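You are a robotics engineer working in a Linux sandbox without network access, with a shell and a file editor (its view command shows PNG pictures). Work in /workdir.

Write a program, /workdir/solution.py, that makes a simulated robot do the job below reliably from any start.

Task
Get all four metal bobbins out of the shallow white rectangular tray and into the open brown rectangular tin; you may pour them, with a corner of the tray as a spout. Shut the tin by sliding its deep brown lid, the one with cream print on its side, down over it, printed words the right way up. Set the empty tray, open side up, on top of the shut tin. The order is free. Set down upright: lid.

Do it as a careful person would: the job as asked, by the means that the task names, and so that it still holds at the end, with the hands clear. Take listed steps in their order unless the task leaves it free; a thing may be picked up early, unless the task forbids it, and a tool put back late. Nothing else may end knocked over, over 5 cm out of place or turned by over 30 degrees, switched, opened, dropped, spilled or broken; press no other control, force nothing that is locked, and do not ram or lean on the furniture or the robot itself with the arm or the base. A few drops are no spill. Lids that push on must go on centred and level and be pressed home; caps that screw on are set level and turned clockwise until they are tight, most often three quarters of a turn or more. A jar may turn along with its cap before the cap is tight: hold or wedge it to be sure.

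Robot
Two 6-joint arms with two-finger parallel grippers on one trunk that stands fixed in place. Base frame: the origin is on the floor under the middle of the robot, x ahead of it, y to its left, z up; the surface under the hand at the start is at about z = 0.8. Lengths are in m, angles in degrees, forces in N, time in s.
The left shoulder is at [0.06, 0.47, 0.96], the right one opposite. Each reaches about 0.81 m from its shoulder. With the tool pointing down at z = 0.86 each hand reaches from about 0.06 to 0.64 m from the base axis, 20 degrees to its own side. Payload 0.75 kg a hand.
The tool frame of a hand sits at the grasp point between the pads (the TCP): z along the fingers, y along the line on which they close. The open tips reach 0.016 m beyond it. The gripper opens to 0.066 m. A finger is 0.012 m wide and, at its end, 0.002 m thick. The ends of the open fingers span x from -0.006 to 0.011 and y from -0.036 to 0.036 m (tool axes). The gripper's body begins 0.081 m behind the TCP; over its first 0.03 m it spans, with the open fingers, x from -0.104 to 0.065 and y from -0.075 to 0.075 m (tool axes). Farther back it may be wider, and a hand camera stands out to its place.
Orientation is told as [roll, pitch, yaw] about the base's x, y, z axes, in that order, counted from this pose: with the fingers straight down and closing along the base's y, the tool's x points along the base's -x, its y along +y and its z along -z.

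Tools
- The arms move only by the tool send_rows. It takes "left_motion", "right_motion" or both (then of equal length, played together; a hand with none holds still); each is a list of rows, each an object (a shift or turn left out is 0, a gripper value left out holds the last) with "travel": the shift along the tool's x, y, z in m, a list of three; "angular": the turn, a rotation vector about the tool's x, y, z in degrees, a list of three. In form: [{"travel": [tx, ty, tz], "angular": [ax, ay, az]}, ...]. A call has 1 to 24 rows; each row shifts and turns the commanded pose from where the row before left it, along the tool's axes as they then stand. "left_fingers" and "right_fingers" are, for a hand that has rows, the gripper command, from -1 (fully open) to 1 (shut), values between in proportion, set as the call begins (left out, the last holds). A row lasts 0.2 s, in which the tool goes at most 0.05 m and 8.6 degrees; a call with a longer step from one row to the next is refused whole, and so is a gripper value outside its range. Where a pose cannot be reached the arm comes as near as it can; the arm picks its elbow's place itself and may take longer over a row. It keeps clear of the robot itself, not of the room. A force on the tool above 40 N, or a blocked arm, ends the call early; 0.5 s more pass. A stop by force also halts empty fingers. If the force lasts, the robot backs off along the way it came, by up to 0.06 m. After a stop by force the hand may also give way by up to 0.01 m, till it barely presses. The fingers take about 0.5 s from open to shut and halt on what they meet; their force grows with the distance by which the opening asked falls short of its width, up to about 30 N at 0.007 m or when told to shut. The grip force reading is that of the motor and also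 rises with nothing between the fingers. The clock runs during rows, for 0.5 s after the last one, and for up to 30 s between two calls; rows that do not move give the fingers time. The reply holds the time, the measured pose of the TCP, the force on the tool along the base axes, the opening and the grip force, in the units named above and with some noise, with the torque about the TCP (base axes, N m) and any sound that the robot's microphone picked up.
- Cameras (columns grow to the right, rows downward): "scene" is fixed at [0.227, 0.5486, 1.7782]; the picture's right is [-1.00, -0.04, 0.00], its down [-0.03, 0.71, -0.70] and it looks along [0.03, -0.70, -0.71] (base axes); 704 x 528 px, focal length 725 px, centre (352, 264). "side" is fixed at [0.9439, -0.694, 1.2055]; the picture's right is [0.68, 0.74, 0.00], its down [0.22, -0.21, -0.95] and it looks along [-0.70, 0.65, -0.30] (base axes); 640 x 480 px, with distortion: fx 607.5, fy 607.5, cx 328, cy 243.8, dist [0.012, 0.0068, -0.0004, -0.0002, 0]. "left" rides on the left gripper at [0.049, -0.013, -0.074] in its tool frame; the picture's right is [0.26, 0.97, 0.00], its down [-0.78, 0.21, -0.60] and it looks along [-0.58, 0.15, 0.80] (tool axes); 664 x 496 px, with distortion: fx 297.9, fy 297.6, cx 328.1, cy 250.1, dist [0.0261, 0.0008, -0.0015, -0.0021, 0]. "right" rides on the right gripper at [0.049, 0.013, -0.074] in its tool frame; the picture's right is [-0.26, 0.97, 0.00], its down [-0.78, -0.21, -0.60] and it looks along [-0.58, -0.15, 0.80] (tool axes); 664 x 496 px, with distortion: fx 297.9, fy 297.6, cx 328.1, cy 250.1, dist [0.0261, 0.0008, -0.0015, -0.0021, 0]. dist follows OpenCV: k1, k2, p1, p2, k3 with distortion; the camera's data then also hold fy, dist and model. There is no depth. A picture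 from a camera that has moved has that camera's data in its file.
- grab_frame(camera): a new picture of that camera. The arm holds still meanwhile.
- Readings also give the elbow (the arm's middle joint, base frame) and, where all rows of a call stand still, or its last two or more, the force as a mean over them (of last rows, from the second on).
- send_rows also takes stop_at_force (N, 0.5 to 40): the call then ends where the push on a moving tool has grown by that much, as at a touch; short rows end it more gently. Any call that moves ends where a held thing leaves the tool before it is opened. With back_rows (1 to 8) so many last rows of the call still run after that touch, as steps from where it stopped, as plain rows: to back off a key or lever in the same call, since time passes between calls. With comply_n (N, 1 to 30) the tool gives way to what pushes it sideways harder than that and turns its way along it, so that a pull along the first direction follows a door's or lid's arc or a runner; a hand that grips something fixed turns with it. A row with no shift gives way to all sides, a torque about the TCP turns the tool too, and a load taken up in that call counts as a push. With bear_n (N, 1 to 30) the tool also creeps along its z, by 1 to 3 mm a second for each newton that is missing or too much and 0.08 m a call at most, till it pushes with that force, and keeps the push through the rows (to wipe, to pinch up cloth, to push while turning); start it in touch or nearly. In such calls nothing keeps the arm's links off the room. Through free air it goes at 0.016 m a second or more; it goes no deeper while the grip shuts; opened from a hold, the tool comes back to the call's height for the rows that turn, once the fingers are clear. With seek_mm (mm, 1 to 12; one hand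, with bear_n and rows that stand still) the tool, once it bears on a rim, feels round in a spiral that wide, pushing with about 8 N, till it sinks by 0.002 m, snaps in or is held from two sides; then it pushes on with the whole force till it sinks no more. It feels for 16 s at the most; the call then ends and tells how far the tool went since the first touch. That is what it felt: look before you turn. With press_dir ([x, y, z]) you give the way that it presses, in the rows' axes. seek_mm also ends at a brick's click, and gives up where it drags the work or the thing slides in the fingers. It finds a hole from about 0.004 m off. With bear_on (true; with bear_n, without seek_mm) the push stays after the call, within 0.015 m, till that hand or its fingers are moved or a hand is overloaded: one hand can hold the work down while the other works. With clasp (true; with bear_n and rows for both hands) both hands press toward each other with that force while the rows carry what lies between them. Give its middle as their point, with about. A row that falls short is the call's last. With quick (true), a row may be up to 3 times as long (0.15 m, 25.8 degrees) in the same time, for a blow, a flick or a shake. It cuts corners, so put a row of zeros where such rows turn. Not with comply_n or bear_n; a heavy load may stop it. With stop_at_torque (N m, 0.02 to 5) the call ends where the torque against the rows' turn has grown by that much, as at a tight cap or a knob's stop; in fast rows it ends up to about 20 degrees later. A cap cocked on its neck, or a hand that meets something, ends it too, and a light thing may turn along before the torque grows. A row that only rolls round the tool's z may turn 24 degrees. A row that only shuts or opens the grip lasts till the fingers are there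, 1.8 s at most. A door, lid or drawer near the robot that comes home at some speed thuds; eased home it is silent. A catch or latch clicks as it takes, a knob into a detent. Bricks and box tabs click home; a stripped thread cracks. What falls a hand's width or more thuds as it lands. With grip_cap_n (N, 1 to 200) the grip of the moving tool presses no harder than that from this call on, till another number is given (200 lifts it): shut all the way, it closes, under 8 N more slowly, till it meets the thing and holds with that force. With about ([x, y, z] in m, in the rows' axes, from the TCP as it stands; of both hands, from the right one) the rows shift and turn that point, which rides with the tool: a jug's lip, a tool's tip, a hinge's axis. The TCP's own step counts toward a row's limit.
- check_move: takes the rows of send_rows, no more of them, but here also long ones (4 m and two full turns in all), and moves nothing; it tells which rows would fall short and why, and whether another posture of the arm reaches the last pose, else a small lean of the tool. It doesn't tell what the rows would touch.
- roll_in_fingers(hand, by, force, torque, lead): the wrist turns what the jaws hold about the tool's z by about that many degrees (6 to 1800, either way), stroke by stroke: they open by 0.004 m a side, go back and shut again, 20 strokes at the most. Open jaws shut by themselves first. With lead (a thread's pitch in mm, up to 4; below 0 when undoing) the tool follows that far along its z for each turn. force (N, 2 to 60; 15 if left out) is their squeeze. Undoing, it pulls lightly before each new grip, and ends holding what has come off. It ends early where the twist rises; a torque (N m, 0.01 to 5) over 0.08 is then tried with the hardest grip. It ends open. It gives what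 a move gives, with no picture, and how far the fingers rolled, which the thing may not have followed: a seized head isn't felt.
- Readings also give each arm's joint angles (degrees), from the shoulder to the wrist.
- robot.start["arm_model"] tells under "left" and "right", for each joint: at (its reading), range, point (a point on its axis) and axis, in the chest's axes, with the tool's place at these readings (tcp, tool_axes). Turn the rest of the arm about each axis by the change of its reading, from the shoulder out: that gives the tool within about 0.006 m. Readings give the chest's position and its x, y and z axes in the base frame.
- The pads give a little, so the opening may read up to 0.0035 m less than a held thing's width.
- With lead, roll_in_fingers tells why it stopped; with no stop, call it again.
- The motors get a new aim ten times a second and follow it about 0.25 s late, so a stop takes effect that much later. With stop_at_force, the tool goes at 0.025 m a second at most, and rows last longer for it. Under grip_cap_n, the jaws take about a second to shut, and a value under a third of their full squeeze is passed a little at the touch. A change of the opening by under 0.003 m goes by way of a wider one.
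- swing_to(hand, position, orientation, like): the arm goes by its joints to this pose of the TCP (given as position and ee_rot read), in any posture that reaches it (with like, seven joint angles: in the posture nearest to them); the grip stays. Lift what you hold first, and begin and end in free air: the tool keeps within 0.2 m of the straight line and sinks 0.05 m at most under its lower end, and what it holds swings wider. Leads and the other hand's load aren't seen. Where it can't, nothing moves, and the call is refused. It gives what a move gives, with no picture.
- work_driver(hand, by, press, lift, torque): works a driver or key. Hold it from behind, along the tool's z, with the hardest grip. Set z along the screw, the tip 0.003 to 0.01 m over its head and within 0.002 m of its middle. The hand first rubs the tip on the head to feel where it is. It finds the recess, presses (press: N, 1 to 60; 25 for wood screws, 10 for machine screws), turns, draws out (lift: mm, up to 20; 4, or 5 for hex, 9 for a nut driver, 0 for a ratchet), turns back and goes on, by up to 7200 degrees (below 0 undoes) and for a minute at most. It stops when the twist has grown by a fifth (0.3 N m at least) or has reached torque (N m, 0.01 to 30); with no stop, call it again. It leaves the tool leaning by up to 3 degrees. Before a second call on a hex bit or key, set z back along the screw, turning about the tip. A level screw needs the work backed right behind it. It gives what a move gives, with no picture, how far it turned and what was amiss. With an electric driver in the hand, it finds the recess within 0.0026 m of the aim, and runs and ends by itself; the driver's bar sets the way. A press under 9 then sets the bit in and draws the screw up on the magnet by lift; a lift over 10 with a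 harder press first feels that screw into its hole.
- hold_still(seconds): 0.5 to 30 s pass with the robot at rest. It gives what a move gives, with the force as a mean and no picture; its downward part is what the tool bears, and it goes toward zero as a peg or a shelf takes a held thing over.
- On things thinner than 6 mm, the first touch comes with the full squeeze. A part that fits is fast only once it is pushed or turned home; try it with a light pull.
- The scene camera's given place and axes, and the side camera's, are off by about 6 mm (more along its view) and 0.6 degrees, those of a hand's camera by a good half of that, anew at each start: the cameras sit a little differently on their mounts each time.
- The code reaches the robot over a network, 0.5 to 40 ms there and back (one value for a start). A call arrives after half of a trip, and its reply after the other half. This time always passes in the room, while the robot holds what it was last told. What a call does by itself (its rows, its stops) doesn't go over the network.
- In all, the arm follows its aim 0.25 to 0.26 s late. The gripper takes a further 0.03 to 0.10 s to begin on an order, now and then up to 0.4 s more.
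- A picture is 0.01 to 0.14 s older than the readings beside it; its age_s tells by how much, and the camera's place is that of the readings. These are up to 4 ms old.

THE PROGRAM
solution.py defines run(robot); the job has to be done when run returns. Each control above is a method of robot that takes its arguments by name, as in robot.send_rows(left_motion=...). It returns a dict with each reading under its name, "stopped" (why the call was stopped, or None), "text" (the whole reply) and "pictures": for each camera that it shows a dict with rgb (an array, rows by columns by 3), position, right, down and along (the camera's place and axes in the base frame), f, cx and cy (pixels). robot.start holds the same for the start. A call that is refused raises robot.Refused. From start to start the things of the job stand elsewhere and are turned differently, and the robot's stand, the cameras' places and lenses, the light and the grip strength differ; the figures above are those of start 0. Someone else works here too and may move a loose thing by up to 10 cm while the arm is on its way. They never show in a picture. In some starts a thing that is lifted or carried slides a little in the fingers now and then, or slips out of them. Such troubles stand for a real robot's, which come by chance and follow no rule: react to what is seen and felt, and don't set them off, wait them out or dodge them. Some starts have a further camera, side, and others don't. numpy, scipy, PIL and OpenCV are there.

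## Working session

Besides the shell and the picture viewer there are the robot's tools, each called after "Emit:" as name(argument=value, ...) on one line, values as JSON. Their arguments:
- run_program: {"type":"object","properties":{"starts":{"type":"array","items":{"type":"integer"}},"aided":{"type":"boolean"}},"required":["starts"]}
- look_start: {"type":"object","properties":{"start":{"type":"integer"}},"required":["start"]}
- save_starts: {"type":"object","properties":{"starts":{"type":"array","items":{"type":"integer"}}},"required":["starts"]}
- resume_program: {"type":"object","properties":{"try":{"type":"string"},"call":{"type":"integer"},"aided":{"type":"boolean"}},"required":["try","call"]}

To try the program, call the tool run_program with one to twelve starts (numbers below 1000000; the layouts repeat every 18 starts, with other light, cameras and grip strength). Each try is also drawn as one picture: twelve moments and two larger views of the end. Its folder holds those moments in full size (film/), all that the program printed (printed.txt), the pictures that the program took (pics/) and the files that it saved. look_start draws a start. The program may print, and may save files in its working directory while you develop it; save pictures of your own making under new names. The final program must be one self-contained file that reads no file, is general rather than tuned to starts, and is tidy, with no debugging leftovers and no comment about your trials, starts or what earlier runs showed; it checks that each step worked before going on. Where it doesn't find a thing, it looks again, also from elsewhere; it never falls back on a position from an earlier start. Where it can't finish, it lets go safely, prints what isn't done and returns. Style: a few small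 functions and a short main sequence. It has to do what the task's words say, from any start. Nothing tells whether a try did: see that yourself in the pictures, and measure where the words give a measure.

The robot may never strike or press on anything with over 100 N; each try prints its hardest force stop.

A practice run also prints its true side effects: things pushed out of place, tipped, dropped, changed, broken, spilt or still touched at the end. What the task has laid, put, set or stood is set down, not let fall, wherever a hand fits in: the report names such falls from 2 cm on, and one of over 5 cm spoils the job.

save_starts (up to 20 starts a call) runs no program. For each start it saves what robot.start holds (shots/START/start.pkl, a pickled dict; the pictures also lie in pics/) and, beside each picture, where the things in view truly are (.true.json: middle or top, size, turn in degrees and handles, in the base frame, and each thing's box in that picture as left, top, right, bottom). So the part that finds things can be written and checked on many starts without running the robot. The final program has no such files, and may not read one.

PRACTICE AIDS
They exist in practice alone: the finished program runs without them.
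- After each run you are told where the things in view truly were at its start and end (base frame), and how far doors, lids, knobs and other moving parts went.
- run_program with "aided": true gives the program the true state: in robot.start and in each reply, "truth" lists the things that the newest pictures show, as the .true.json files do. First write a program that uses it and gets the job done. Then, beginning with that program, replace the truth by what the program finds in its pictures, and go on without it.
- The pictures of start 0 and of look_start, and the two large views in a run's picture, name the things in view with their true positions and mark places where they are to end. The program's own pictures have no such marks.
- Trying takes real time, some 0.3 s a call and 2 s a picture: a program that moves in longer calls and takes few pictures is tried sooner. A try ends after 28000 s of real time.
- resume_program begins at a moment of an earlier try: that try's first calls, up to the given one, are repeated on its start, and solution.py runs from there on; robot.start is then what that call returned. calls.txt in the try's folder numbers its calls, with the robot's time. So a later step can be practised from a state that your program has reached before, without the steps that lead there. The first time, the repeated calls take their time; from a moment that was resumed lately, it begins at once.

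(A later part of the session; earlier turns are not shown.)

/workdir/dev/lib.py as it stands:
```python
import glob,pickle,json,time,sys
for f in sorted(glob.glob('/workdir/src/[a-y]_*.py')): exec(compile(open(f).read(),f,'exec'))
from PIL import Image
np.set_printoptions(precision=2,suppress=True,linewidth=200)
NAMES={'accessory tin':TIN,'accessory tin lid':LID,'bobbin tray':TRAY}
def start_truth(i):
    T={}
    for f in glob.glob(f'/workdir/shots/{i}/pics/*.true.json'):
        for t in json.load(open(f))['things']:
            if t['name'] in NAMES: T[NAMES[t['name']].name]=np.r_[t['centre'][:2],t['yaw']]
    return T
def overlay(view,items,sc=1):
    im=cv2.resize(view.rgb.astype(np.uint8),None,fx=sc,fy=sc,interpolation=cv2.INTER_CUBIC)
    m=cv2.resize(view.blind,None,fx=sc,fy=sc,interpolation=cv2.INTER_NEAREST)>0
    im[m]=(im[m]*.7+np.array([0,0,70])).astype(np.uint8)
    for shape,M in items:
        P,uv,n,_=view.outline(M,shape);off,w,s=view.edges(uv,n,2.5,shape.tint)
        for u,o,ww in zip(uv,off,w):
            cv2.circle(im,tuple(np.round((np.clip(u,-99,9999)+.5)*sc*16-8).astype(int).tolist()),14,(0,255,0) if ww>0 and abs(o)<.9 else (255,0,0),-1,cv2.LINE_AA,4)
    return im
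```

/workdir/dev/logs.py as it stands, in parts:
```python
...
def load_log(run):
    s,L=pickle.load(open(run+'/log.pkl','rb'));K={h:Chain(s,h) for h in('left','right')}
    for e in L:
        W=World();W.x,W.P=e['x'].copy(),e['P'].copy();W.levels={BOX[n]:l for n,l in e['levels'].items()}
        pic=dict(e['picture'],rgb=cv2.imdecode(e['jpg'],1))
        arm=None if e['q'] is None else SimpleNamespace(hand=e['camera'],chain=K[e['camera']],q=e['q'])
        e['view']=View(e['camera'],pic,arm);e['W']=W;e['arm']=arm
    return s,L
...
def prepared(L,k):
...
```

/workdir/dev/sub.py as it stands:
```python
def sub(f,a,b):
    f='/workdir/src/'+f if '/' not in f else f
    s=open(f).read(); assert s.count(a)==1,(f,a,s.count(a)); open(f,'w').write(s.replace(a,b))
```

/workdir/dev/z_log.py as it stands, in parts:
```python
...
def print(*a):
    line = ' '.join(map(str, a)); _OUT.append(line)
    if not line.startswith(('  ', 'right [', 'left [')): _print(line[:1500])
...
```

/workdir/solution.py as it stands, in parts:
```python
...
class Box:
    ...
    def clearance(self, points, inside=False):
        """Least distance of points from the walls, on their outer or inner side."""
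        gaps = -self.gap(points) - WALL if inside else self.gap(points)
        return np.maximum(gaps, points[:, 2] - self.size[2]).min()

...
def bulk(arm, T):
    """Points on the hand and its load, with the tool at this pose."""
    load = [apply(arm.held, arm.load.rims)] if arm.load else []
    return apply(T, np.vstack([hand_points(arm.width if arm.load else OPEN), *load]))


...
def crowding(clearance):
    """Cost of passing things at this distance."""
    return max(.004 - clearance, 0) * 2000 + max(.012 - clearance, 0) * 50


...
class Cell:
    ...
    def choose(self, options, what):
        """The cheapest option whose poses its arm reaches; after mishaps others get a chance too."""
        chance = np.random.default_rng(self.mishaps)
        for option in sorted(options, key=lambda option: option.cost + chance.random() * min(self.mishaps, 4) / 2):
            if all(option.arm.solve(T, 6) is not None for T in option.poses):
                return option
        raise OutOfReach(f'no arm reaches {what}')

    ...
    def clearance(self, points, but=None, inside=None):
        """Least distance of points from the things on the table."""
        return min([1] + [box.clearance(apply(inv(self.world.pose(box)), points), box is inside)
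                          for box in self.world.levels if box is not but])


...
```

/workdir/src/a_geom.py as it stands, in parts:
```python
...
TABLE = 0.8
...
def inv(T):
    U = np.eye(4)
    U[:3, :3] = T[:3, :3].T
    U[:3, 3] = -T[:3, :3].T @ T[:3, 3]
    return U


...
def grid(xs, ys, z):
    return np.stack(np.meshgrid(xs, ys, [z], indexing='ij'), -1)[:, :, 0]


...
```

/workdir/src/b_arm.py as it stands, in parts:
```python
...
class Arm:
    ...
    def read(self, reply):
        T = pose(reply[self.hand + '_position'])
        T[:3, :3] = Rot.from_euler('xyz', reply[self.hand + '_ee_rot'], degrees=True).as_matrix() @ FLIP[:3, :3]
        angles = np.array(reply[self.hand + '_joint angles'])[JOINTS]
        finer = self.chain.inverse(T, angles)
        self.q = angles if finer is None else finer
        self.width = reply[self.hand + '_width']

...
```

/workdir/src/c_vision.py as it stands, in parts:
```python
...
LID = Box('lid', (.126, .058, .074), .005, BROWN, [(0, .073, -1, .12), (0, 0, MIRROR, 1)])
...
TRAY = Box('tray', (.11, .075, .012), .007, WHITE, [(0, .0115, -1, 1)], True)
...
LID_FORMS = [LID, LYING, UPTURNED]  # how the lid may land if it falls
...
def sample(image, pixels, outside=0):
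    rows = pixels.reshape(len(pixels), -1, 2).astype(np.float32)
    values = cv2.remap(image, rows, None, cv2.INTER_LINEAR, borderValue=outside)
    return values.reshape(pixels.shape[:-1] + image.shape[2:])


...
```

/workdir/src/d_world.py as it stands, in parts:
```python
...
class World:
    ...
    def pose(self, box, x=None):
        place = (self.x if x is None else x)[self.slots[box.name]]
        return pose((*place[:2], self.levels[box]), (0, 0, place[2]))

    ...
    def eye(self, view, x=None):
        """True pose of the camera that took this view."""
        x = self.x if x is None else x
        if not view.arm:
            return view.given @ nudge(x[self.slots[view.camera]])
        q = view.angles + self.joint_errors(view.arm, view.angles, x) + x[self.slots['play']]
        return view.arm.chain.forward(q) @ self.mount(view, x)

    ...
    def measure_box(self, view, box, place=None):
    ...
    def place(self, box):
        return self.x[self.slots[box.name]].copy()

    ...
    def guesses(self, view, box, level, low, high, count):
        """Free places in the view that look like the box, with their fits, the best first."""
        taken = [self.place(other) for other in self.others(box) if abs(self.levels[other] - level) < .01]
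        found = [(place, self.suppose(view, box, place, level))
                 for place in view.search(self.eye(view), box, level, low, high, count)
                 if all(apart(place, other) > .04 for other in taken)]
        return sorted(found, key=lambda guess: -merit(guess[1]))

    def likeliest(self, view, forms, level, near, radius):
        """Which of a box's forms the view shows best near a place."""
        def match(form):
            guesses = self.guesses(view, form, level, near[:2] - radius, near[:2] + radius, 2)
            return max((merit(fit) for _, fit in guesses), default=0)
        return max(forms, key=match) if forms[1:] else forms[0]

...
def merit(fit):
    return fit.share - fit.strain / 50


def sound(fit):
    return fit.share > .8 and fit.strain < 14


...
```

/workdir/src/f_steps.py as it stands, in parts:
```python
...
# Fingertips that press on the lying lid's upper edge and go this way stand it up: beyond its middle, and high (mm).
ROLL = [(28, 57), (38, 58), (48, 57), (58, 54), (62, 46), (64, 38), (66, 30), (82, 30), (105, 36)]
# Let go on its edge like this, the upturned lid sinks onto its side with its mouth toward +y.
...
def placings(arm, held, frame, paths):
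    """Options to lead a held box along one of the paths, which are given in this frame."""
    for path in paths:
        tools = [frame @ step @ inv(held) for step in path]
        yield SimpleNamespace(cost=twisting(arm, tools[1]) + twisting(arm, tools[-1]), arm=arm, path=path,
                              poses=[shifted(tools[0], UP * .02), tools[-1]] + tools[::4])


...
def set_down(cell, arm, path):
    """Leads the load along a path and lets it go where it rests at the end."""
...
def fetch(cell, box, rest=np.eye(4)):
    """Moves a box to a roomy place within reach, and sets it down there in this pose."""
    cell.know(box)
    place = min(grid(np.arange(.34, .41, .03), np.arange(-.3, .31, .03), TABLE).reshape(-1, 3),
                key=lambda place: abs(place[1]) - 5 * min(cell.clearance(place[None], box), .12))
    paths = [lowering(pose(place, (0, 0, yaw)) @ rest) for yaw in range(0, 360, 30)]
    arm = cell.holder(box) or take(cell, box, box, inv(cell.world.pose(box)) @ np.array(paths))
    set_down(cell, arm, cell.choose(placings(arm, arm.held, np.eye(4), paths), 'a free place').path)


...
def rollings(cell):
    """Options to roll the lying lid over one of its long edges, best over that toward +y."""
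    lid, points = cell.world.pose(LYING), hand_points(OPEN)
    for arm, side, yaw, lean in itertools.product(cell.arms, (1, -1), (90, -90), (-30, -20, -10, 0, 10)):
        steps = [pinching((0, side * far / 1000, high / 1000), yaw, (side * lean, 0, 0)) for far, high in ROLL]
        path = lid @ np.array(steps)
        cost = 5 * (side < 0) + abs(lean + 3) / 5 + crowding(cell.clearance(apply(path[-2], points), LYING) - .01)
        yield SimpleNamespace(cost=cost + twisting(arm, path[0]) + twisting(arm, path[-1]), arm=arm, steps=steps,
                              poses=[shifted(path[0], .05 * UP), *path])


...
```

```bash
cd /workdir; cat dev/z_log.py; cat dev/sab5.py; cat dev/sab4.py; ls runs | tail -5; ls runs/* | tail -30
```

```text
# ---- development only
import pickle as _pickle, time as _time, traceback as _tb
np.set_printoptions(precision=2, suppress=True, linewidth=200)
_LOG = []; _ST = {}
_OUT = []; _print = print
def print(*a):
    line = ' '.join(map(str, a)); _OUT.append(line)
    if not line.startswith(('  ', 'right [', 'left [')): _print(line[:1500])
_N = {'tin': 'accessory tin', 'lid': 'accessory tin lid', 'tray': 'bobbin tray'}
class _Spy:
    def __init__(s, robot): s._r = robot; s.start = robot.start; s.Refused = robot.Refused; s.n = 0; s.last = robot.start; s.truth = {}; s.things = None
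    def __getattr__(s, name):
        f = getattr(s._r, name)
        def g(**kw):
            s.n += 1; r = f(**kw)
            if 'time' in r: s.last = r
            for t in r.get('truth') or []:
                if 'size' in t: s.truth[t['name']] = t
            s.things = r.get('truth')
            if r.get('stopped') or 'out of reach' in r['text'] or 'sound' in r['text']: print('   !! stopped', s.n, r.get('stopped'), '::', r['text'].replace('\n', ' | '))
            return r
        return g
def _rel(arm):
    T = _ST['spy'].truth
    if not T or not arm.load or arm.load is BOBBIN: return ''
    a, b = T.get(_N[arm.load.name]), T.get(_N['tin' if arm.load is LID else 'lid'])
    if not a or not b: return ''
    d = apply(pose(turn=(0, 0, -b['yaw'])), np.array(a['centre']) - b['centre']) * 1000
    est = (apply(arm.pose() @ arm.held, arm.load.size * UP / 2) - a['centre']) * 1000
    return f"rel {d.round(1)} dyaw {wrap(a['yaw'] - b['yaw'], 180)} tilt {a['tilt']} {b['tilt']} base {b['centre']} est-true {est.round(1)}"
_creep = Arm.creep
def _spy_creep(s, goal):
    _creep(s, goal)
    T = s.pose(); tip = s.held[:3, 3] if s.load else PINCH
    print(f"      g{_ST['spy'].n} z {goal[2, 3]:.3f} err", ((apply(T, tip) - apply(goal, tip)) * 1000).round(1), twist(T @ inv(goal))[3:].round(1), 'F', _ST['spy'].last[s.hand + '_ft_force'][2], 'w', s.width, _rel(s))
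Arm.creep = _spy_creep
_grip = Arm.grip
def _spy_grip(s, opening):
    n = _ST['spy'].n; _grip(s, opening)
    if _ST['spy'].n > n and opening != OPEN: print(f"   grip {_ST['spy'].n} {s.hand} {opening} -> {s.width} force {_ST['spy'].last[s.hand + '_finger_force']}")
Arm.grip = _spy_grip
_spot = World.spot
def _spy_spot(s, view, box, *a, **k):
    old = s.place(box); ok = _spot(s, view, box, *a, **k)
    if ok or k.get('radius', 1):
        t = _ST['spy'].truth.get(_N[box.name])
        e = '' if not t else f"true err {((s.place(box)[:2] - t['centre'][:2]) * 1000).round(1)} {wrap(s.place(box)[2] - t['yaw'], 180):.1f}"
        f = s.measure_box(view, box) if box in s.levels else None
        print(f"   spot {_ST['spy'].n} {view.camera} {box.name} {ok} share {f.share if f else 0:.2f} at {s.place(box)[0]:.3f} {s.place(box)[1]:.3f} {s.place(box)[2]:.1f} moved {np.hypot(*(s.place(box) - old)[:2]) * 1000:.1f}", e)
    return ok
World.spot = _spy_spot
_bobbins = View.bobbins
def _spy_bobbins(s, eye, middle, radius, *a):
    feet = _bobbins(s, eye, middle, radius, *a); _LOG[-1].setdefault('bobbins', []).append((eye, middle, radius, feet))
    true = [np.array(t['centre']) for t in _ST['spy'].things or [] if t['name'].endswith(' bobbin')]
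    print(f"   bobbins {_ST['spy'].n}", *[(f[:2] * 1000).round() if not true else min(((f - t)[:2] * 1000 for t in true), key=np.linalg.norm).round(1) for f in feet])
    return feet
View.bobbins = _spy_bobbins
_follow = Cell.follow_load
def _spy_follow(s, view, M):
    old = view.arm.held; _follow(s, view, M)
    print(f"   load {_ST['spy'].n} {view.arm.load.name} change", twist(inv(old) @ view.arm.held) * [1e3, 1e3, 1e3, 1, 1, 1], _rel(view.arm))
Cell.follow_load = _spy_follow
_view = View.__init__
def _spy_view(s, camera, picture, arm=None):
    _view(s, camera, picture, arm); w = _ST['cell'].world
    _LOG.append(dict(n=_ST['spy'].n, camera=camera, picture={k: v for k, v in picture.items() if k != 'rgb'}, jpg=cv2.imencode('.png', picture['rgb'])[1], q=arm and arm.q, width=arm and arm.width,
                     load=arm and arm.load and (arm.load.name, arm.held), x=w.x.copy(), P=w.P.copy(), levels={b.name: l for b, l in w.levels.items()}, things=_ST['spy'].things))
View.__init__ = _spy_view
_cell = Cell.__init__
def _spy_cell(s, robot): _ST['cell'] = s; _cell(s, robot)
Cell.__init__ = _spy_cell
_run = run
def run(robot):
    _ST['spy'] = _Spy(robot); t = _time.time()
    try: _run(_ST['spy'])
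    except Exception: print(_tb.format_exc())
    _pickle.dump(({k: v for k, v in robot.start.items() if k != 'pictures'}, _LOG), open('log.pkl', 'wb'))
    w = _ST['cell'].world
    for h in ('right', 'left'): print(h, w.x[w.slots[h + ' joints']], w.x[w.slots[h]] * [1e3, 1e3, 1e3, 1, 1, 1])
    open('debug.txt', 'w').write('\n'.join(_OUT) + '\n')
    print('real', round(_time.time() - t), 'cpu', round(_time.process_time()), 'calls', _ST['spy'].n)


_K = dict(n=0)
def _state(cell):
    t = _ST['spy'].truth.get(_N['lid']); return t and (t['centre'], t['yaw'], t['tilt'])
_take = take
def take(cell, box, base, paths):
    arm = _take(cell, box, base, paths)
    if box is LID and base is TIN:
        _K['n'] += 1
        if _K['n'] == 1:
            fetch(cell, LID, KEELED); cell.mishaps = 0; raise Trouble('SAB laid')
        if _K['n'] in (2, 3):
            plan = cell.choose(placings(arm, arm.held, cell.world.pose(base), paths), '')
            if _K['n'] == 3: cell.confirm(arm, base, plan.poses[1])
            arm.send([arm.aim], .02, OPEN); cell.unload(arm); cell.robot.hold_still(seconds=2); cell.mishaps = 0
            raise Trouble(f'SAB dropped at {cell.world.place(LID)}')
    return arm
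_locate = Cell.locate
def _spy_locate(s, box):
    try: return _locate(s, box)
    finally:
        if box in LID_FORMS: print('LOC', _ST['spy'].n, [k for k, f in enumerate(LID_FORMS) if f in s.world.levels], s.world.place(LID), _state(s))
Cell.locate = _spy_locate
def _sab(robot):
    cell = Cell(robot); cell.know(LID, TIN, TRAY); cell.mishaps = 0
    def step(cell):
        if _K.get('t', 0) > 14: raise KeyError
        _K['t'] = _K.get('t', 0) + 1
        if cell.mishaps > 6: raise KeyError
        shut_tin(cell)
    persist(cell, step, LID); finish(cell)
_run = _sab


for _d in (OPENINGS, RELEASES, PINCHES, WIDTHS): _d[UPTURNED] = _d[LID]
def _lid(cell, look=True):
    if look: cell.look_over()
    return _ST['spy'].truth[_N['lid']]
def _form(t): return LID if t['tilt'] < 20 else UPTURNED if t['tilt'] > 160 else LYING if t['centre'][2] < .84 else None
def _lay(cell, box, angle):
    world = cell.world
    places = [place for place in grid(np.arange(.35, .42, .03), np.arange(-.3, .16, .03), TABLE).reshape(-1, 3)
              if cell.clearance(place + ring(.2, .2, .1, 0), box) > .03]
    place = min(places, key=lambda place: apart(place, world.place(box)))
    tilt = pose(turn=(-angle, 0, 0)) @ pose((0, -.029, 0))
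    paths = [lowering(pose(place, (0, 0, yaw)) @ tilt) for yaw in range(0, 360, 30)]
    arm = take(cell, box, box, inv(world.pose(box)) @ np.array(paths))
    plan = cell.choose(placings(arm, arm.held, np.eye(4), paths), 'a free place')
    set_down(cell, arm, plan.path)
    return plan.path[-1][:3, 2] * (1 if box is UPTURNED else -1)
def _see(cell, form, t):
    w = cell.world
    for f in (LID, LYING, UPTURNED): w.levels.pop(f, None)
    w.put(form, np.r_[t['centre'][:2], t['yaw']])
    for h, turn in ((.2, -80), (.2, 80), (.14, 0)):
        with contextlib.suppress(OutOfReach):
            v = cell.overlook(cell.arms, cell.top(form), h, turn); cell.watch(v, form)
def _pivot(cell, mouth, inset, press, mode, opening):
    w = cell.world; options = []
    P = w.pose(LYING); P = P if P[:3, 1] @ mouth > 0 else P @ spin(180)
    edge = P @ pose((0, .037, 0))
    for arm, flip, lean in itertools.product(cell.arms, (90, -90), (0, 10, 20)):
        tips = [apply(edge @ pose(turn=(-a, 0, 0)), (0, -inset, .058)) - press * UP for a in range(0, 71, 7)]
        tips += [apply(edge, (0, .07, .032)), apply(edge, (0, .09, .04))]
        path = [pinching(p, heading(edge) + flip, apply(spin(heading(edge)), (lean, 0, 0))) for p in tips]
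        options.append(SimpleNamespace(cost=lean / 5 + twisting(arm, path[0]) + twisting(arm, path[-1]), arm=arm, poses=path))
    plan = cell.choose(options, 'pivot'); arm = plan.arm
    cell.watch(cell.overlook([arm], cell.top(LYING), .125, like=plan.poses[0]), LYING)
    arm.approach(plan.poses[0], UP, .05, opening)
    lead = arm.aim - arm.need(plan.poses[0]); o = []
    if mode == 'send': arm.send([arm.need(T) + lead for T in plan.poses], .008)
    for T in plan.poses[1:] if mode != 'send' else ():
        arm.creep(T) if mode == 'creep' else arm.send([arm.need(T) + lead], .008)
        o.append((_lid(cell, 0)['tilt'], round((arm.pose()[2, 3] - T[2, 3]) * 1000), round(_ST['spy'].last[arm.hand + '_ft_force'][2])))
    print('arc', *o)
    cell.rise(arm)
def _sab(robot):
    cell = Cell(robot); cell.know(LID, TIN, TRAY); rng = np.random.default_rng(int(abs(robot.start['left_position'][0]) * 1e4)); mouth = UP; n = 0
    for k in range(9):
        try:
            t = _lid(cell); form = _form(t); print('STATE', t['centre'], t['yaw'], t['tilt'])
            if form is None or t['centre'][2] < .7: break
            _see(cell, form, t)
            if form is LYING:
                par = [(.009, .002, 'creep', OPEN), (.009, .005, 'step', OPEN), (.009, .005, 'send', OPEN), (.006, .003, 'step', .03)][n % 4]; n += 1; print('PIVOT', par)
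                _pivot(cell, mouth, *par)
            else: mouth = _lay(cell, form, 55)
        except Trouble as e: print(e); recover(cell)
_run = _sab
020_start164
020_start167
020_start169
020_start175
020_start176

runs/020_start169:
calls.txt
debug.txt
film
film.png
log.pkl
pics
printed.txt
solution.py

runs/020_start175:
calls.txt
debug.txt
film
film.png
log.pkl
pics
printed.txt
solution.py

runs/020_start176:
calls.txt
debug.txt
film
film.png
log.pkl
pics
printed.txt
solution.py
```

```bash
cd /workdir; cat dev/logs.py; cat dev/t24.py | head -40; ls runs | tr '\n' ' ' | tail -c 900
```

```text
exec(open('/workdir/dev/lib.py').read())
BOX={b.name:b for b in (TIN,LID,TRAY)}
def load_log(run):
    s,L=pickle.load(open(run+'/log.pkl','rb'));K={h:Chain(s,h) for h in('left','right')}
    for e in L:
        W=World();W.x,W.P=e['x'].copy(),e['P'].copy();W.levels={BOX[n]:l for n,l in e['levels'].items()}
        pic=dict(e['picture'],rgb=cv2.imdecode(e['jpg'],1))
        arm=None if e['q'] is None else SimpleNamespace(hand=e['camera'],chain=K[e['camera']],q=e['q'])
        e['view']=View(e['camera'],pic,arm);e['W']=W;e['arm']=arm
    return s,L
BOX['bobbin']=BOBBIN
def prepared(L,k):
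    e=L[k];v=e['view'];W=L[min(k+1,len(L)-1)]['W'];items=[]
    if e['arm']:
        M=inv(W.mount(v))
        for part in Fingers(e['width']).parts: v.cover(M,part)
    lv=dict(e['W'].levels);lv.update(W.levels);W=copy.copy(W);W.levels=lv
    if e['load']:
        b=BOX[e['load'][0]];nxt=L[min(k+1,len(L)-1)]['load'];held=e['load'][1]
        if b is not BOBBIN: items.append((b,M@held))
    return e,v,W,items
exec(open('/workdir/dev/logs.py').read())
ims=[]
for run in sys.argv[2:]:
    s,L=load_log(run);n=0
    for k,e in enumerate(L):
        t=[t for t in e['things'] or [] if t['name'].endswith('tin lid')]
        if e['arm'] and not e['load'] and t and t[0]['tilt']>20 and n<6:
            n+=1;im=e['view'].rgb.clip(0,255).astype(np.uint8).copy();cv2.putText(im,str(e['n']),(5,20),0,.7,(255,255,0),2);ims.append(cv2.resize(im[:372,84:580],(440,330)))
while len(ims)%3: ims.append(ims[0]*0)
Image.fromarray(np.vstack([np.hstack(ims[i:i+3]) for i in range(0,len(ims),3)])).save(sys.argv[1])
8 009_start3 009_start4 009_start8 010_start3 010_start4 010_start8 011_start109 011_start110 011_start113 011_start114 011_start115 011_start117 011_start118 011_start119 011_start120 011_start123 011_start124 011_start125 012_start119 013_start119 014_start114 014_start125 014_start126 014_start127 014_start129 014_start130 014_start132 014_start133 014_start134 014_start135 014_start139 014_start140 015_start144 015_start146 015_start149 015_start151 015_start154 015_start158 016_start129 016_start147 016_start148 016_start150 016_start152 016_start153 016_start155 016_start156 016_start157 016_start159 016_start160 016_start161 017_start162 017_start165 017_start166 017_start168 017_start171 017_start172 018_start162 018_start165 018_start166 018_start171 018_start173 018_start178 019_start171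 019_start174 020_start163 020_start164 020_start167 020_start169 020_start175 020_start176 
```

```bash
cd /workdir; cat dev/lib.py | head -20; cat > dev/t25.py <<'E'
exec(open('/workdir/dev/logs.py').read())
import glob,time
np.set_printoptions(precision=2,suppress=True,linewidth=200)
def colour(v,M,box):
    pixels = v.pixels(M, grid(np.arange(-27, 28) * .002, np.arange(-10, 11) * .002, box.size[2]))
    level = np.log(sample(cv2.GaussianBlur(v.rgb, (0, 0), 1), pixels) + 12)
    ok=sample(v.blind, pixels, 1)==0
    return (np.median(level[ok],0) if ok.mean()>.5 else None)
for run in sys.argv[1:]:
    s,L=load_log(run);cols=[];wins=[]
    for k,e in enumerate(L):
        if not e['arm'] or e['load']: continue
        e,v,W,items=prepared(L,k)
        if LID not in W.levels or W.levels[LID]>TABLE+.01: continue
        f=W.measure_box(v,LID)
        if not sound(f): continue
        c=colour(v,inv(W.eye(v))@W.pose(LID),LID)
        if c is None: continue
        cols.append([c[0]-c[1],c[1]-c[2],c[1]-np.median(np.log(v.rgb[...,1]+12))])
        if len(wins)<2 and TRAY in W.levels and W.levels[TRAY]<TABLE+.01 and W.levels[LID]==TABLE:
            p=W.place(LID);m=[]
            for form in LID_FORMS:
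                g=W.guesses(v,form,TABLE,p[:2]-.13,p[:2]+.13,2);m.append(max((merit(f) for _,f in g),default=0))
            wins.append(m)
    cols=np.array(cols);print(run[5:],len(cols),cols.min(0),cols.max(0),np.array(wins).ravel())
E
OMP_NUM_THREADS=1 python3 dev/t25.py runs/014* > /tmp/o1 & OMP_NUM_THREADS=1 python3 dev/t25.py runs/016* > /tmp/o2; wait; cat /tmp/o1 /tmp/o2
```

```text
import glob,pickle,json,time,sys
for f in sorted(glob.glob('/workdir/src/[a-y]_*.py')): exec(compile(open(f).read(),f,'exec'))
from PIL import Image
np.set_printoptions(precision=2,suppress=True,linewidth=200)
NAMES={'accessory tin':TIN,'accessory tin lid':LID,'bobbin tray':TRAY}
def start_truth(i):
    T={}
    for f in glob.glob(f'/workdir/shots/{i}/pics/*.true.json'):
        for t in json.load(open(f))['things']:
            if t['name'] in NAMES: T[NAMES[t['name']].name]=np.r_[t['centre'][:2],t['yaw']]
    return T
def overlay(view,items,sc=1):
    im=cv2.resize(view.rgb.astype(np.uint8),None,fx=sc,fy=sc,interpolation=cv2.INTER_CUBIC)
    m=cv2.resize(view.blind,None,fx=sc,fy=sc,interpolation=cv2.INTER_NEAREST)>0
    im[m]=(im[m]*.7+np.array([0,0,70])).astype(np.uint8)
    for shape,M in items:
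        P,uv,n,_=view.outline(M,shape);off,w,s=view.edges(uv,n,2.5,shape.tint)
        for u,o,ww in zip(uv,off,w):
            cv2.circle(im,tuple(np.round((np.clip(u,-99,9999)+.5)*sc*16-8).astype(int).tolist()),14,(0,255,0) if ww>0 and abs(o)<.9 else (255,0,0),-1,cv2.LINE_AA,4)
    return im
014_start114 5 [ 0.32  0.34 -0.95] [ 0.36  0.44 -0.1 ] [0.99 0.68 0.49 0.99 0.7  0.48]
014_start125 11 [ 0.27  0.35 -0.18] [0.36 0.55 0.3 ] [0.87 0.47 0.43 1.   0.37 0.5 ]
014_start126 11 [ 0.28  0.27 -0.59] [0.4  0.52 0.08] [1.   0.75 0.49 0.98 0.68 0.49]
014_start127 10 [ 0.26  0.29 -0.73] [0.34 0.48 0.12] [0.88 0.47 0.43 0.87 0.53 0.42]
014_start129 17 [ 0.25  0.22 -0.68] [0.38 0.49 0.1 ] [0.98 0.74 0.49 0.99 0.48 0.49]
014_start130 8 [ 0.26  0.25 -0.59] [0.4  0.56 0.18] [0.89 0.42 0.45 0.99 0.44 0.49]
014_start132 5 [ 0.27  0.29 -0.96] [ 0.33  0.39 -0.06] [1.   0.66 0.49 0.98 0.7  0.48]
014_start133 6 [ 0.23  0.26 -0.49] [0.31 0.43 0.09] [1.   0.47 0.5  0.99 0.57 0.49]
014_start134 10 [ 0.3   0.29 -0.77] [0.38 0.51 0.07] [0.98 0.71 0.48 0.21 0.6  0.45]
014_start135 13 [ 0.28  0.31 -0.86] [0.49 0.6  0.04] [1.   0.75 0.49 0.99 0.31 0.49]
014_start139 7 [ 0.28  0.25 -0.53] [0.4  0.48 0.08] [0.99 0.59 0.5  0.99 0.72 0.48]
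014_start140 13 [ 0.3   0.3  -0.72] [0.4  0.51 0.13] [0.97 0.57 0.49 0.98 0.58 0.48]
016_start129 16 [ 0.01  0.03 -0.65] [0.38 0.49 0.43] [1.   0.7  0.5  0.99 0.48 0.49]
016_start147 13 [ 0.3   0.36 -0.73] [0.41 0.58 0.1 ] [1.   0.52 0.49 1.   0.48 0.49]
016_start148 6 [ 0.24  0.29 -0.81] [0.41 0.53 0.06] [0.98 0.52 0.48 1.   0.57 0.5 ]
016_start150 5 [ 0.3   0.35 -1.  ] [ 0.35  0.44 -0.09] [1.   0.68 0.49 0.99 0.7  0.49]
016_start152 10 [ 0.22  0.19 -0.72] [0.32 0.44 0.18] [0.91 0.56 0.44 0.17 0.55 0.37]
016_start153 15 [ 0.25  0.26 -0.87] [0.38 0.56 0.03] [0.99 0.76 0.49 1.   0.34 0.5 ]
016_start155 13 [ 0.26  0.27 -0.71] [0.39 0.55 0.06] [0.94 0.66 0.47 0.99 0.65 0.48]
016_start156 13 [ 0.27  0.28 -0.31] [0.36 0.52 0.17] [0.98 0.49 0.49 0.97 0.71 0.47]
016_start157 6 [ 0.33  0.4  -0.73] [ 0.38  0.52 -0.01] [0.9  0.58 0.45 0.95 0.68 0.46]
016_start159 9 [ 0.23  0.24 -0.38] [0.37 0.53 0.08] [1.   0.52 0.5  0.86 0.58 0.42]
016_start160 14 [ 0.25  0.23 -0.56] [0.35 0.48 0.3 ] [0.98 0.69 0.48 1.   0.51 0.49]
016_start161 7 [ 0.29  0.3  -0.24] [0.4  0.52 0.11] [1.   0.94 0.5  1.   0.72 0.5 ]
```

```bash
cd /workdir; python3 - <<'E'
exec(open('/workdir/dev/sub.py').read())
sub('f_steps.py','''ROLL = [(28, 57), (38, 58), (48, 57), (58, 54), (62, 46), (64, 38), (66, 30), (82, 30), (105, 36)]''',
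'''ROLL = [(28, 56), (35, 56.5), (42, 56.5), (49, 55.5), (56, 53.5), (63, 50.5), (69, 47), (75, 43), (80, 38), (85, 32),
        (105, 32), (120, 40)]''')
sub('f_steps.py','cost = 5 * (side < 0) +','cost = 20 * (side < 0) +')
sub('f_steps.py','''    set_down(cell, arm, cell.choose(placings(arm, arm.held, np.eye(4), paths), 'a free place').path)
''','''    options = list(placings(arm, arm.held, np.eye(4), paths))
    for option in options:
        option.cost += crowding(cell.clearance(bulk(arm, option.poses[1])) - .03)
    set_down(cell, arm, cell.choose(options, 'a free place').path)
''')
sub('d_world.py','''        """Which of a box's forms the view shows best near a place."""''','''        """Which of a box's forms the view shows best near a place; in doubt the first."""''')
sub('d_world.py','''            return max((merit(fit) for _, fit in guesses), default=0)
''','''            return max((merit(fit) for _, fit in guesses), default=0) + .1 * (form is forms[0])
''')
sub('/workdir/dev/sab5.py',"if cell.mishaps > 6: raise KeyError","if cell.mishaps > 9: raise KeyError")
E
sh dev/build.sh; cat dev/sab5.py >> solution.py; python3 -m py_compile solution.py
```

```text
1363 solution.py
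```

Emit:
run_program(starts=[163,164,176,177], aided=true)

```text
start 163: the program ran to its end; ended at 332 s after 225 calls; force stops 0; side effects: none; picture: runs/021_start163/film.png
truly, at the start (base frame, m): full bobbin middle [0.265, 0.185, 0.809], turned -90.0 degrees; accessory tin middle [0.357, -0.013, 0.837], turned 59.0 degrees; empty bobbin middle [0.265, 0.135, 0.809], turned -90.0 degrees; empty bobbin middle [0.299, 0.135, 0.809], turned -90.0 degrees; full bobbin middle [0.299, 0.185, 0.809], turned -90.0 degrees; accessory tin lid middle [0.394, -0.229, 0.837], turned 65.0 degrees; bobbin tray middle [0.282, 0.16, 0.806], turned -90.0 degrees; leather tab middle [0.462, 0.165, 0.801], turned -83.0 degrees; leather strap middle [0.477, 0.225, 0.801], turned -95.0 degrees; leather strap middle [0.482, 0.285, 0.801], turned -86.0 degrees; heavy thread spool middle [0.572, 0.125, 0.822], turned -90.0 degrees; leather panel middle [0.57, -0.3, 0.801], turned -87.0 degrees
truly, at the end (base frame, m): full bobbin middle [0.265, 0.185, 0.809], turned -90.0 degrees; accessory tin middle [0.367, -0.012, 0.837], turned 59.0 degrees; empty bobbin middle [0.265, 0.135, 0.809], turned -90.0 degrees; empty bobbin middle [0.299, 0.135, 0.809], turned -90.0 degrees; full bobbin middle [0.299, 0.185, 0.809], turned -90.0 degrees; accessory tin lid middle [0.366, -0.011, 0.842], turned -121.0 degrees; bobbin tray middle [0.282, 0.16, 0.806], turned -90.0 degrees; leather strap middle [0.482, 0.285, 0.801], turned -86.0 degrees; leather wax tin middle [0.56, -0.45, 0.811], turned -90.0 degrees; leather strap middle [0.477, 0.225, 0.801], turned -95.0 degrees; leather panel middle [0.57, -0.3, 0.801], turned -87.0 degrees; sponge middle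 [0.57, -0.58, 0.816]; leather tab middle [0.462, 0.165, 0.801], turned -83.0 degrees
LOC 3 [0] [ 0.39 -0.22 67.59] ([0.394, -0.229, 0.837], 65.0, 0)
the fingers missed the lid
LOC 34 [0] [ 0.44 -0.3  61.4 ] ([0.443, -0.299, 0.837], 62.0, 0)
the lid has been moved
SAB laid
LOC 62 [1] [   0.41   -0.19 -124.64] ([0.414, -0.192, 0.829], -125.0, 90)
the lid has turned over
LOC 90 [2] [   0.42   -0.2  -124.57] ([0.426, -0.203, 0.837], -125.0, 180)
the lid has turned over
LOC 119 [1] [   0.42   -0.22 -146.52] ([0.426, -0.218, 0.829], -146.0, 90)
the lid has turned over
LOC 143 [0] [   0.43   -0.24 -145.5 ] ([0.436, -0.236, 0.837], -146.0, 0)
SAB dropped at [   0.43   -0.24 -146.32]
LOC 159 [0] [   0.43   -0.24 -146.06] ([0.433, -0.236, 0.837], -146.0, 0)
SAB dropped at [   0.4    -0.13 -161.55]
LOC 177 [0] [   0.4    -0.13 -161.83] ([0.405, -0.133, 0.837], -162.0, 0)
real 607 cpu 60 calls 225

start 164: the program ran to its end; ended at 463 s after 318 calls; force stops 0; side effects: none; picture: runs/021_start164/film.png
truly, at the start (base frame, m): full bobbin middle [0.363, 0.263, 0.809], turned -90.0 degrees; accessory tin middle [0.298, 0.047, 0.837], turned 100.0 degrees; empty bobbin middle [0.363, 0.213, 0.809], turned -90.0 degrees; empty bobbin middle [0.397, 0.213, 0.809], turned -90.0 degrees; full bobbin middle [0.397, 0.263, 0.809], turned -90.0 degrees; accessory tin lid middle [0.482, -0.124, 0.837], turned 78.0 degrees; bobbin tray middle [0.38, 0.238, 0.806], turned -90.0 degrees; leather tab middle [0.56, 0.243, 0.801], turned -83.0 degrees; leather strap middle [0.575, 0.303, 0.801], turned -95.0 degrees; leather strap middle [0.58, 0.363, 0.801], turned -86.0 degrees
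truly, at the end (base frame, m): full bobbin middle [0.363, 0.263, 0.809], turned -90.0 degrees; accessory tin middle [0.304, 0.054, 0.837], turned 100.0 degrees; empty bobbin middle [0.363, 0.213, 0.809], turned -90.0 degrees; empty bobbin middle [0.397, 0.213, 0.809], turned -90.0 degrees; full bobbin middle [0.397, 0.263, 0.809], turned -90.0 degrees; accessory tin lid middle [0.304, 0.054, 0.842], turned -80.0 degrees; bobbin tray middle [0.38, 0.238, 0.806], turned -90.0 degrees; leather wax tin middle [0.56, -0.45, 0.811], turned -90.0 degrees; leather strap middle [0.58, 0.363, 0.801], turned -86.0 degrees; leather strap middle [0.575, 0.303, 0.801], turned -95.0 degrees; sponge middle [0.57, -0.58, 0.816]; leather panel middle [0.57, -0.3, 0.801], turned -87.0 degrees; leather tab middle [0.56, 0.243, 0.801], turned -83.0 degrees
LOC 3 [0] [ 0.48 -0.14 81.67] ([0.482, -0.124, 0.837], 78.0, 0)
SAB laid
LOC 44 [1] [  0.38  -0.13 125.39] ([0.374, -0.137, 0.829], 125.0, 90)
the lid has turned over
LOC 72 [2] [  0.36  -0.15 125.68] ([0.351, -0.154, 0.837], 125.0, 180)
the lid has turned over
LOC 103 [1] [   0.46   -0.21 -140.96] ([0.441, -0.213, 0.829], -142.0, 90)
the lid has turned over
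LOC 127 [0] [   0.46   -0.22 -140.8 ] ([0.451, -0.227, 0.837], -141.0, 0)
SAB dropped at [   0.46   -0.22 -139.66]
LOC 145 [0] [   0.41   -0.25 -123.4 ] ([0.397, -0.255, 0.837], -124.0, 0)
LOC 149 [2] [   0.41   -0.25 -123.49] ([0.397, -0.255, 0.837], -124.0, 0)
the lid has turned over
LOC 174 [1] [   0.41   -0.14 -146.75] ([0.393, -0.142, 0.829], -147.0, 90)
the lid has turned over
LOC 198 [2] [   0.41   -0.15 -146.9 ] ([0.403, -0.161, 0.843], -147.0, 165)
the lid has turned over
LOC 223 [0] [   0.44   -0.22 -153.53] ([0.427, -0.227, 0.829], -155.0, 90)
LOC 227 [1] [   0.44   -0.22 -153.94] ([0.427, -0.227, 0.829], -155.0, 90)
the lid has turned over
LOC 251 [0] [   0.44   -0.23 -153.2 ] ([0.424, -0.234, 0.837], -154.0, 0)
SAB dropped at [   0.4    -0.04 -118.5 ]
LOC 269 [0] [   0.4    -0.03 -119.24] ([0.393, -0.038, 0.837], -120.0, 0)
real 792 cpu 80 calls 318

start 176: the program ran to its end; ended at 442 s after 327 calls; force stops 0; side effects: none; picture: runs/021_start176/film.png
truly, at the start (base frame, m): full bobbin middle [0.242, 0.185, 0.809], turned -90.0 degrees; accessory tin middle [0.274, 0.004, 0.837], turned 40.0 degrees; empty bobbin middle [0.242, 0.135, 0.809], turned -90.0 degrees; empty bobbin middle [0.276, 0.135, 0.809], turned -90.0 degrees; full bobbin middle [0.276, 0.185, 0.809], turned -90.0 degrees; accessory tin lid middle [0.316, -0.203, 0.837], turned 20.0 degrees; bobbin tray middle [0.259, 0.16, 0.806], turned -90.0 degrees; leather tab middle [0.439, 0.165, 0.801], turned -83.0 degrees; leather strap middle [0.454, 0.225, 0.801], turned -95.0 degrees; leather strap middle [0.459, 0.285, 0.801], turned -86.0 degrees; heavy thread spool middle [0.549, 0.125, 0.822], turned -90.0 degrees
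truly, at the end (base frame, m): full bobbin middle [0.242, 0.185, 0.809], turned -90.0 degrees; accessory tin middle [0.273, 0.011, 0.837], turned 40.0 degrees; empty bobbin middle [0.242, 0.135, 0.809], turned -90.0 degrees; empty bobbin middle [0.276, 0.135, 0.809], turned -90.0 degrees; full bobbin middle [0.276, 0.185, 0.809], turned -90.0 degrees; accessory tin lid middle [0.273, 0.012, 0.842], turned -140.0 degrees; bobbin tray middle [0.259, 0.16, 0.806], turned -90.0 degrees; leather strap middle [0.459, 0.285, 0.801], turned -86.0 degrees; leather wax tin middle [0.56, -0.45, 0.811], turned -90.0 degrees; leather strap middle [0.454, 0.225, 0.801], turned -95.0 degrees; leather panel middle [0.57, -0.3, 0.801], turned -87.0 degrees; sponge middle [0.57, -0.58, 0.816]; leather tab middle [0.439, 0.165, 0.801], turned -83.0 degrees
LOC 3 [0] [ 0.32 -0.2  24.3 ] ([0.316, -0.203, 0.837], 20.0, 0)
SAB laid
LOC 41 [1] [   0.4    -0.09 -150.48] ([0.404, -0.096, 0.829], -151.0, 90)
the lid has turned over
LOC 69 [2] [   0.41   -0.11 -150.42] ([0.412, -0.117, 0.84], -151.0, 173)
the lid has turned over
LOC 98 [1] [   0.41   -0.11 -150.03] ([0.411, -0.113, 0.829], -150.0, 90)
the lid has turned over
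LOC 122 [1] [   0.4    -0.09 -148.87] ([0.399, -0.095, 0.829], -149.0, 90)
the lid has turned over
LOC 146 [1] [   0.39   -0.08 -147.56] ([0.391, -0.083, 0.829], -148.0, 90)
the lid has turned over
LOC 170 [0] [   0.4    -0.09 -147.04] ([0.396, -0.092, 0.837], -147.0, 0)
SAB dropped at [   0.39   -0.09 -146.6 ]
LOC 186 [1] [   0.43   -0.13 -138.1 ] ([0.429, -0.135, 0.829], -138.0, 90)
the lid has turned over
LOC 210 [2] [   0.44   -0.14 -137.32] ([0.44, -0.151, 0.841], -138.0, 170)
the lid has turned over
LOC 237 [1] [   0.43   -0.14 -143.5 ] ([0.429, -0.139, 0.829], -144.0, 90)
the lid has turned over
LOC 261 [0] [   0.44   -0.15 -143.93] ([0.436, -0.153, 0.837], -145.0, 0)
SAB dropped at [   0.36   -0.08 -139.56]
LOC 279 [0] [   0.36   -0.08 -139.69] ([0.361, -0.086, 0.837], -140.0, 0)
real 761 cpu 74 calls 327

start 177: the program ran to its end; ended at 286 s after 186 calls; force stops 2, the hardest at 48 N; side effects: none; picture: runs/021_start177/film.png
truly, at the start (base frame, m): full bobbin middle [0.363, 0.01, 0.809], turned -90.0 degrees; accessory tin middle [0.435, -0.228, 0.837], turned -45.0 degrees; empty bobbin middle [0.363, -0.04, 0.809], turned -90.0 degrees; empty bobbin middle [0.397, -0.04, 0.809], turned -90.0 degrees; full bobbin middle [0.397, 0.01, 0.809], turned -90.0 degrees; accessory tin lid middle [0.372, -0.345, 0.837], turned 166.0 degrees; bobbin tray middle [0.38, -0.015, 0.806], turned -90.0 degrees; leather tab middle [0.56, -0.01, 0.801], turned -83.0 degrees; leather strap middle [0.575, 0.05, 0.801], turned -95.0 degrees; leather strap middle [0.58, 0.11, 0.801], turned -86.0 degrees
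truly, at the end (base frame, m): full bobbin middle [0.363, 0.01, 0.809], turned -90.0 degrees; accessory tin middle [0.436, -0.227, 0.837], turned -45.0 degrees; empty bobbin middle [0.363, -0.04, 0.809], turned -90.0 degrees; empty bobbin middle [0.397, -0.04, 0.809], turned -90.0 degrees; full bobbin middle [0.397, 0.01, 0.809], turned -90.0 degrees; accessory tin lid middle [0.345, 0.179, 0.837], turned -60.0 degrees; bobbin tray middle [0.38, -0.015, 0.806], turned -90.0 degrees; leather strap middle [0.58, 0.11, 0.801], turned -86.0 degrees; leather strap middle [0.575, 0.05, 0.801], turned -95.0 degrees; leather tab middle [0.56, -0.01, 0.801], turned -83.0 degrees; leather panel middle [0.57, -0.4, 0.801], turned -87.0 degrees; leather wax tin middle [0.56, -0.55, 0.811], turned -90.0 degrees; heavy thread spool middle [0.67, -0.05, 0.822], turned -90.0 degrees
LOC 3 [0] [  0.38  -0.35 -14.65] ([0.372, -0.345, 0.837], 166.0, 0)
SAB laid
LOC 43 [1] [  0.35   0.17 148.01] ([0.334, 0.171, 0.829], -31.0, 90)
the lid has turned over
LOC 71 [2] [  0.33   0.17 150.06] ([0.326, 0.163, 0.837], -30.0, 180)
the lid has turned over
LOC 100 [1] [  0.32   0.17 121.61] ([0.326, 0.17, 0.829], -59.0, 90)
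the lid has turned over
stopped in row 2 (left hand): the force on the tool passed its limit at 48 N (the readings are from after the stop); the commanded pose is now the measured one
LOC 116 [1] [  0.31   0.16 121.24] ([0.317, 0.162, 0.829], -59.0, 90)
the lid has turned over
stopped in row 2 (left hand): the force on the tool passed its limit at 47 N (the readings are from after the stop); the commanded pose is now the measured one
LOC 133 [1] [  0.3    0.15 122.51] ([0.302, 0.15, 0.829], -58.0, 90)
the lid has turned over
LOC 157 [0] [  0.28   0.15 123.02] ([0.288, 0.147, 0.837], -57.0, 0)
no arm reaches the lid
LOC 186 [0] [  0.34   0.18 120.29] ([0.345, 0.179, 0.837], -60.0, 0)
no arm reaches the lid
Traceback (most recent call last):
  File "solution.py", line 1357, in run
    try: _run(_ST['spy'])
         ~~~~^^^^^^^^^^^^
  File "solution.py", line 1395, in _sab
    persist(cell, step, LID); finish(cell)
    ~~~~~~~^^^^^^^^^^^^^^^^^
  File "solution.py", line 1245, in persist
    step(cell)
    ~~~~^^^^^^
  File "solution.py", line 1393, in step
    if cell.mishaps > 9: raise KeyError
                         ^^^^^^^^^^^^^^
KeyError

real 508 cpu 57 calls 186
```

```bash
cd /workdir; grep -n -A14 "^LOC 145" runs/021_start164/debug.txt | cut -c1-200; grep -n -B6 "^LOC 145" runs/021_start164/debug.txt | cut -c1-200; cat > dev/t26.py <<'E'
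exec(open('/workdir/dev/logs.py').read())
s,L=load_log(sys.argv[1]);ims=[]
for k,e in enumerate(L):
    if e['n'] in map(int,sys.argv[2:]):
        im=e['view'].rgb.clip(0,255).astype(np.uint8).copy();cv2.putText(im,str(e['n']),(5,20),0,.7,(255,255,0),2);ims.append(cv2.resize(im,(498,372)))
while len(ims)%3: ims.append(ims[0]*0)
Image.fromarray(np.vstack([np.hstack(ims[i:i+3]) for i in range(0,len(ims),3)])).save('/tmp/v.png')
E
python3 dev/t26.py runs/021_start164 145 147 149
```

```text
116:LOC 145 [0] [   0.41   -0.25 -123.4 ] ([0.397, -0.255, 0.837], -124.0, 0)
117-   spot 147 right lid False share 0.50 at 0.408 -0.252 -123.4 moved 0.0 true err [11.3  2.6] 0.6
118-   spot 149 right lid True share 1.00 at 0.410 -0.251 -123.5 moved 2.3 true err [12.9  4.2] 0.5
119-LOC 149 [2] [   0.41   -0.25 -123.49] ([0.397, -0.255, 0.837], -124.0, 0)
120-the lid has turned over
121-   spot 151 right lid True share 0.99 at 0.410 -0.251 -123.5 moved 0.3 true err [13.2  4.5] 0.5
122-      g153 z 0.899 err [-2.1  1.3 -0.8] [ 0.1  0.  -0. ] F 4.8 w 0.0661 
123-      g154 z 0.885 err [-0.8 -1.2 -0.2] [ 0.1 -0.   0.2] F 6.3 w 0.0661 
124-      g155 z 0.873 err [ 0.9 -0.   0.4] [ 0.1 -0.   0.3] F 5.6 w 0.0661 
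125-      g156 z 0.863 err [ 0.3 -0.9 -1.1] [0.1 0.  0.2] F 5.5 w 0.0661 
126-   grip 157 right 0 -> 0.0572 force 33.7
127-      g158 z 0.868 err [-3.9 -2.  -5.3] [-0.5  0.8 -0.3] F -9.5 w 0.0572 rel [0. 0. 0.] dyaw 0.0 tilt 1 1 base [0.394, -0.256, 0.838] est-true [13.1  2.6 -1.8]
128-      g159 z 0.880 err [-0.1 -0.5  0.8] [-0.  -0.1  0.6] F -7.2 w 0.0572 rel [0. 0. 0.] dyaw 0.0 tilt 0 0 base [0.397, -0.255, 0.856] est-true [13.4  2.9 -1.7]
129-      g160 z 0.897 err [-0.3 -0.1 -0.4] [-0.1 -0.   0.3] F -9.2 w 0.0572 rel [0. 0. 0.] dyaw 0.0 tilt 0 0 base [0.397, -0.255, 0.872] est-true [13.3  3.2 -1.9]
130-   load 163 lid change [-3.18 -0.29  0.46  0.    0.69 -0.04] rel [0. 0. 0.] dyaw 0.0 tilt 55 55 base [0.378, -0.112, 0.923] est-true [13.5  6.   1.3]
110-      g136 z 0.868 err [-2.3 -0.7 -4.9] [-0.4  0.9  0. ] F -9.8 w 0.0569 rel [-296.1 -101.1    1. ] dyaw -61.0 tilt 1 0 base [0.298, 0.047, 0.837] est-true [12.6  2.6 -0.9]
111-      g137 z 0.880 err [-1.8 -0.1 -0.3] [0.1 0.2 0.1] F -10.5 w 0.0569 rel [-296.2 -102.1   18. ] dyaw -61.0 tilt 0 0 base [0.298, 0.047, 0.837] est-true [11.5  2.9 -1.2]
112-      g138 z 0.897 err [-0.8  0.9  0.3] [0.  0.1 0.3] F -10.0 w 0.0569 rel [-295.4 -103.3   35. ] dyaw -61.0 tilt 0 0 base [0.298, 0.047, 0.837] est-true [11.5  2.9 -0.6]
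113-SAB dropped at [   0.46   -0.22 -139.66]
114-   spot 143 right lid False share 0.00 at 0.461 -0.223 -139.7 moved 0.0 true err [64.  31.6] -15.7
115-   spot 145 right lid True share 1.00 at 0.408 -0.252 -123.4 moved 60.1 true err [11.3  2.6] 0.6
116:LOC 145 [0] [   0.41   -0.25 -123.4 ] ([0.397, -0.255, 0.837], -124.0, 0)
```

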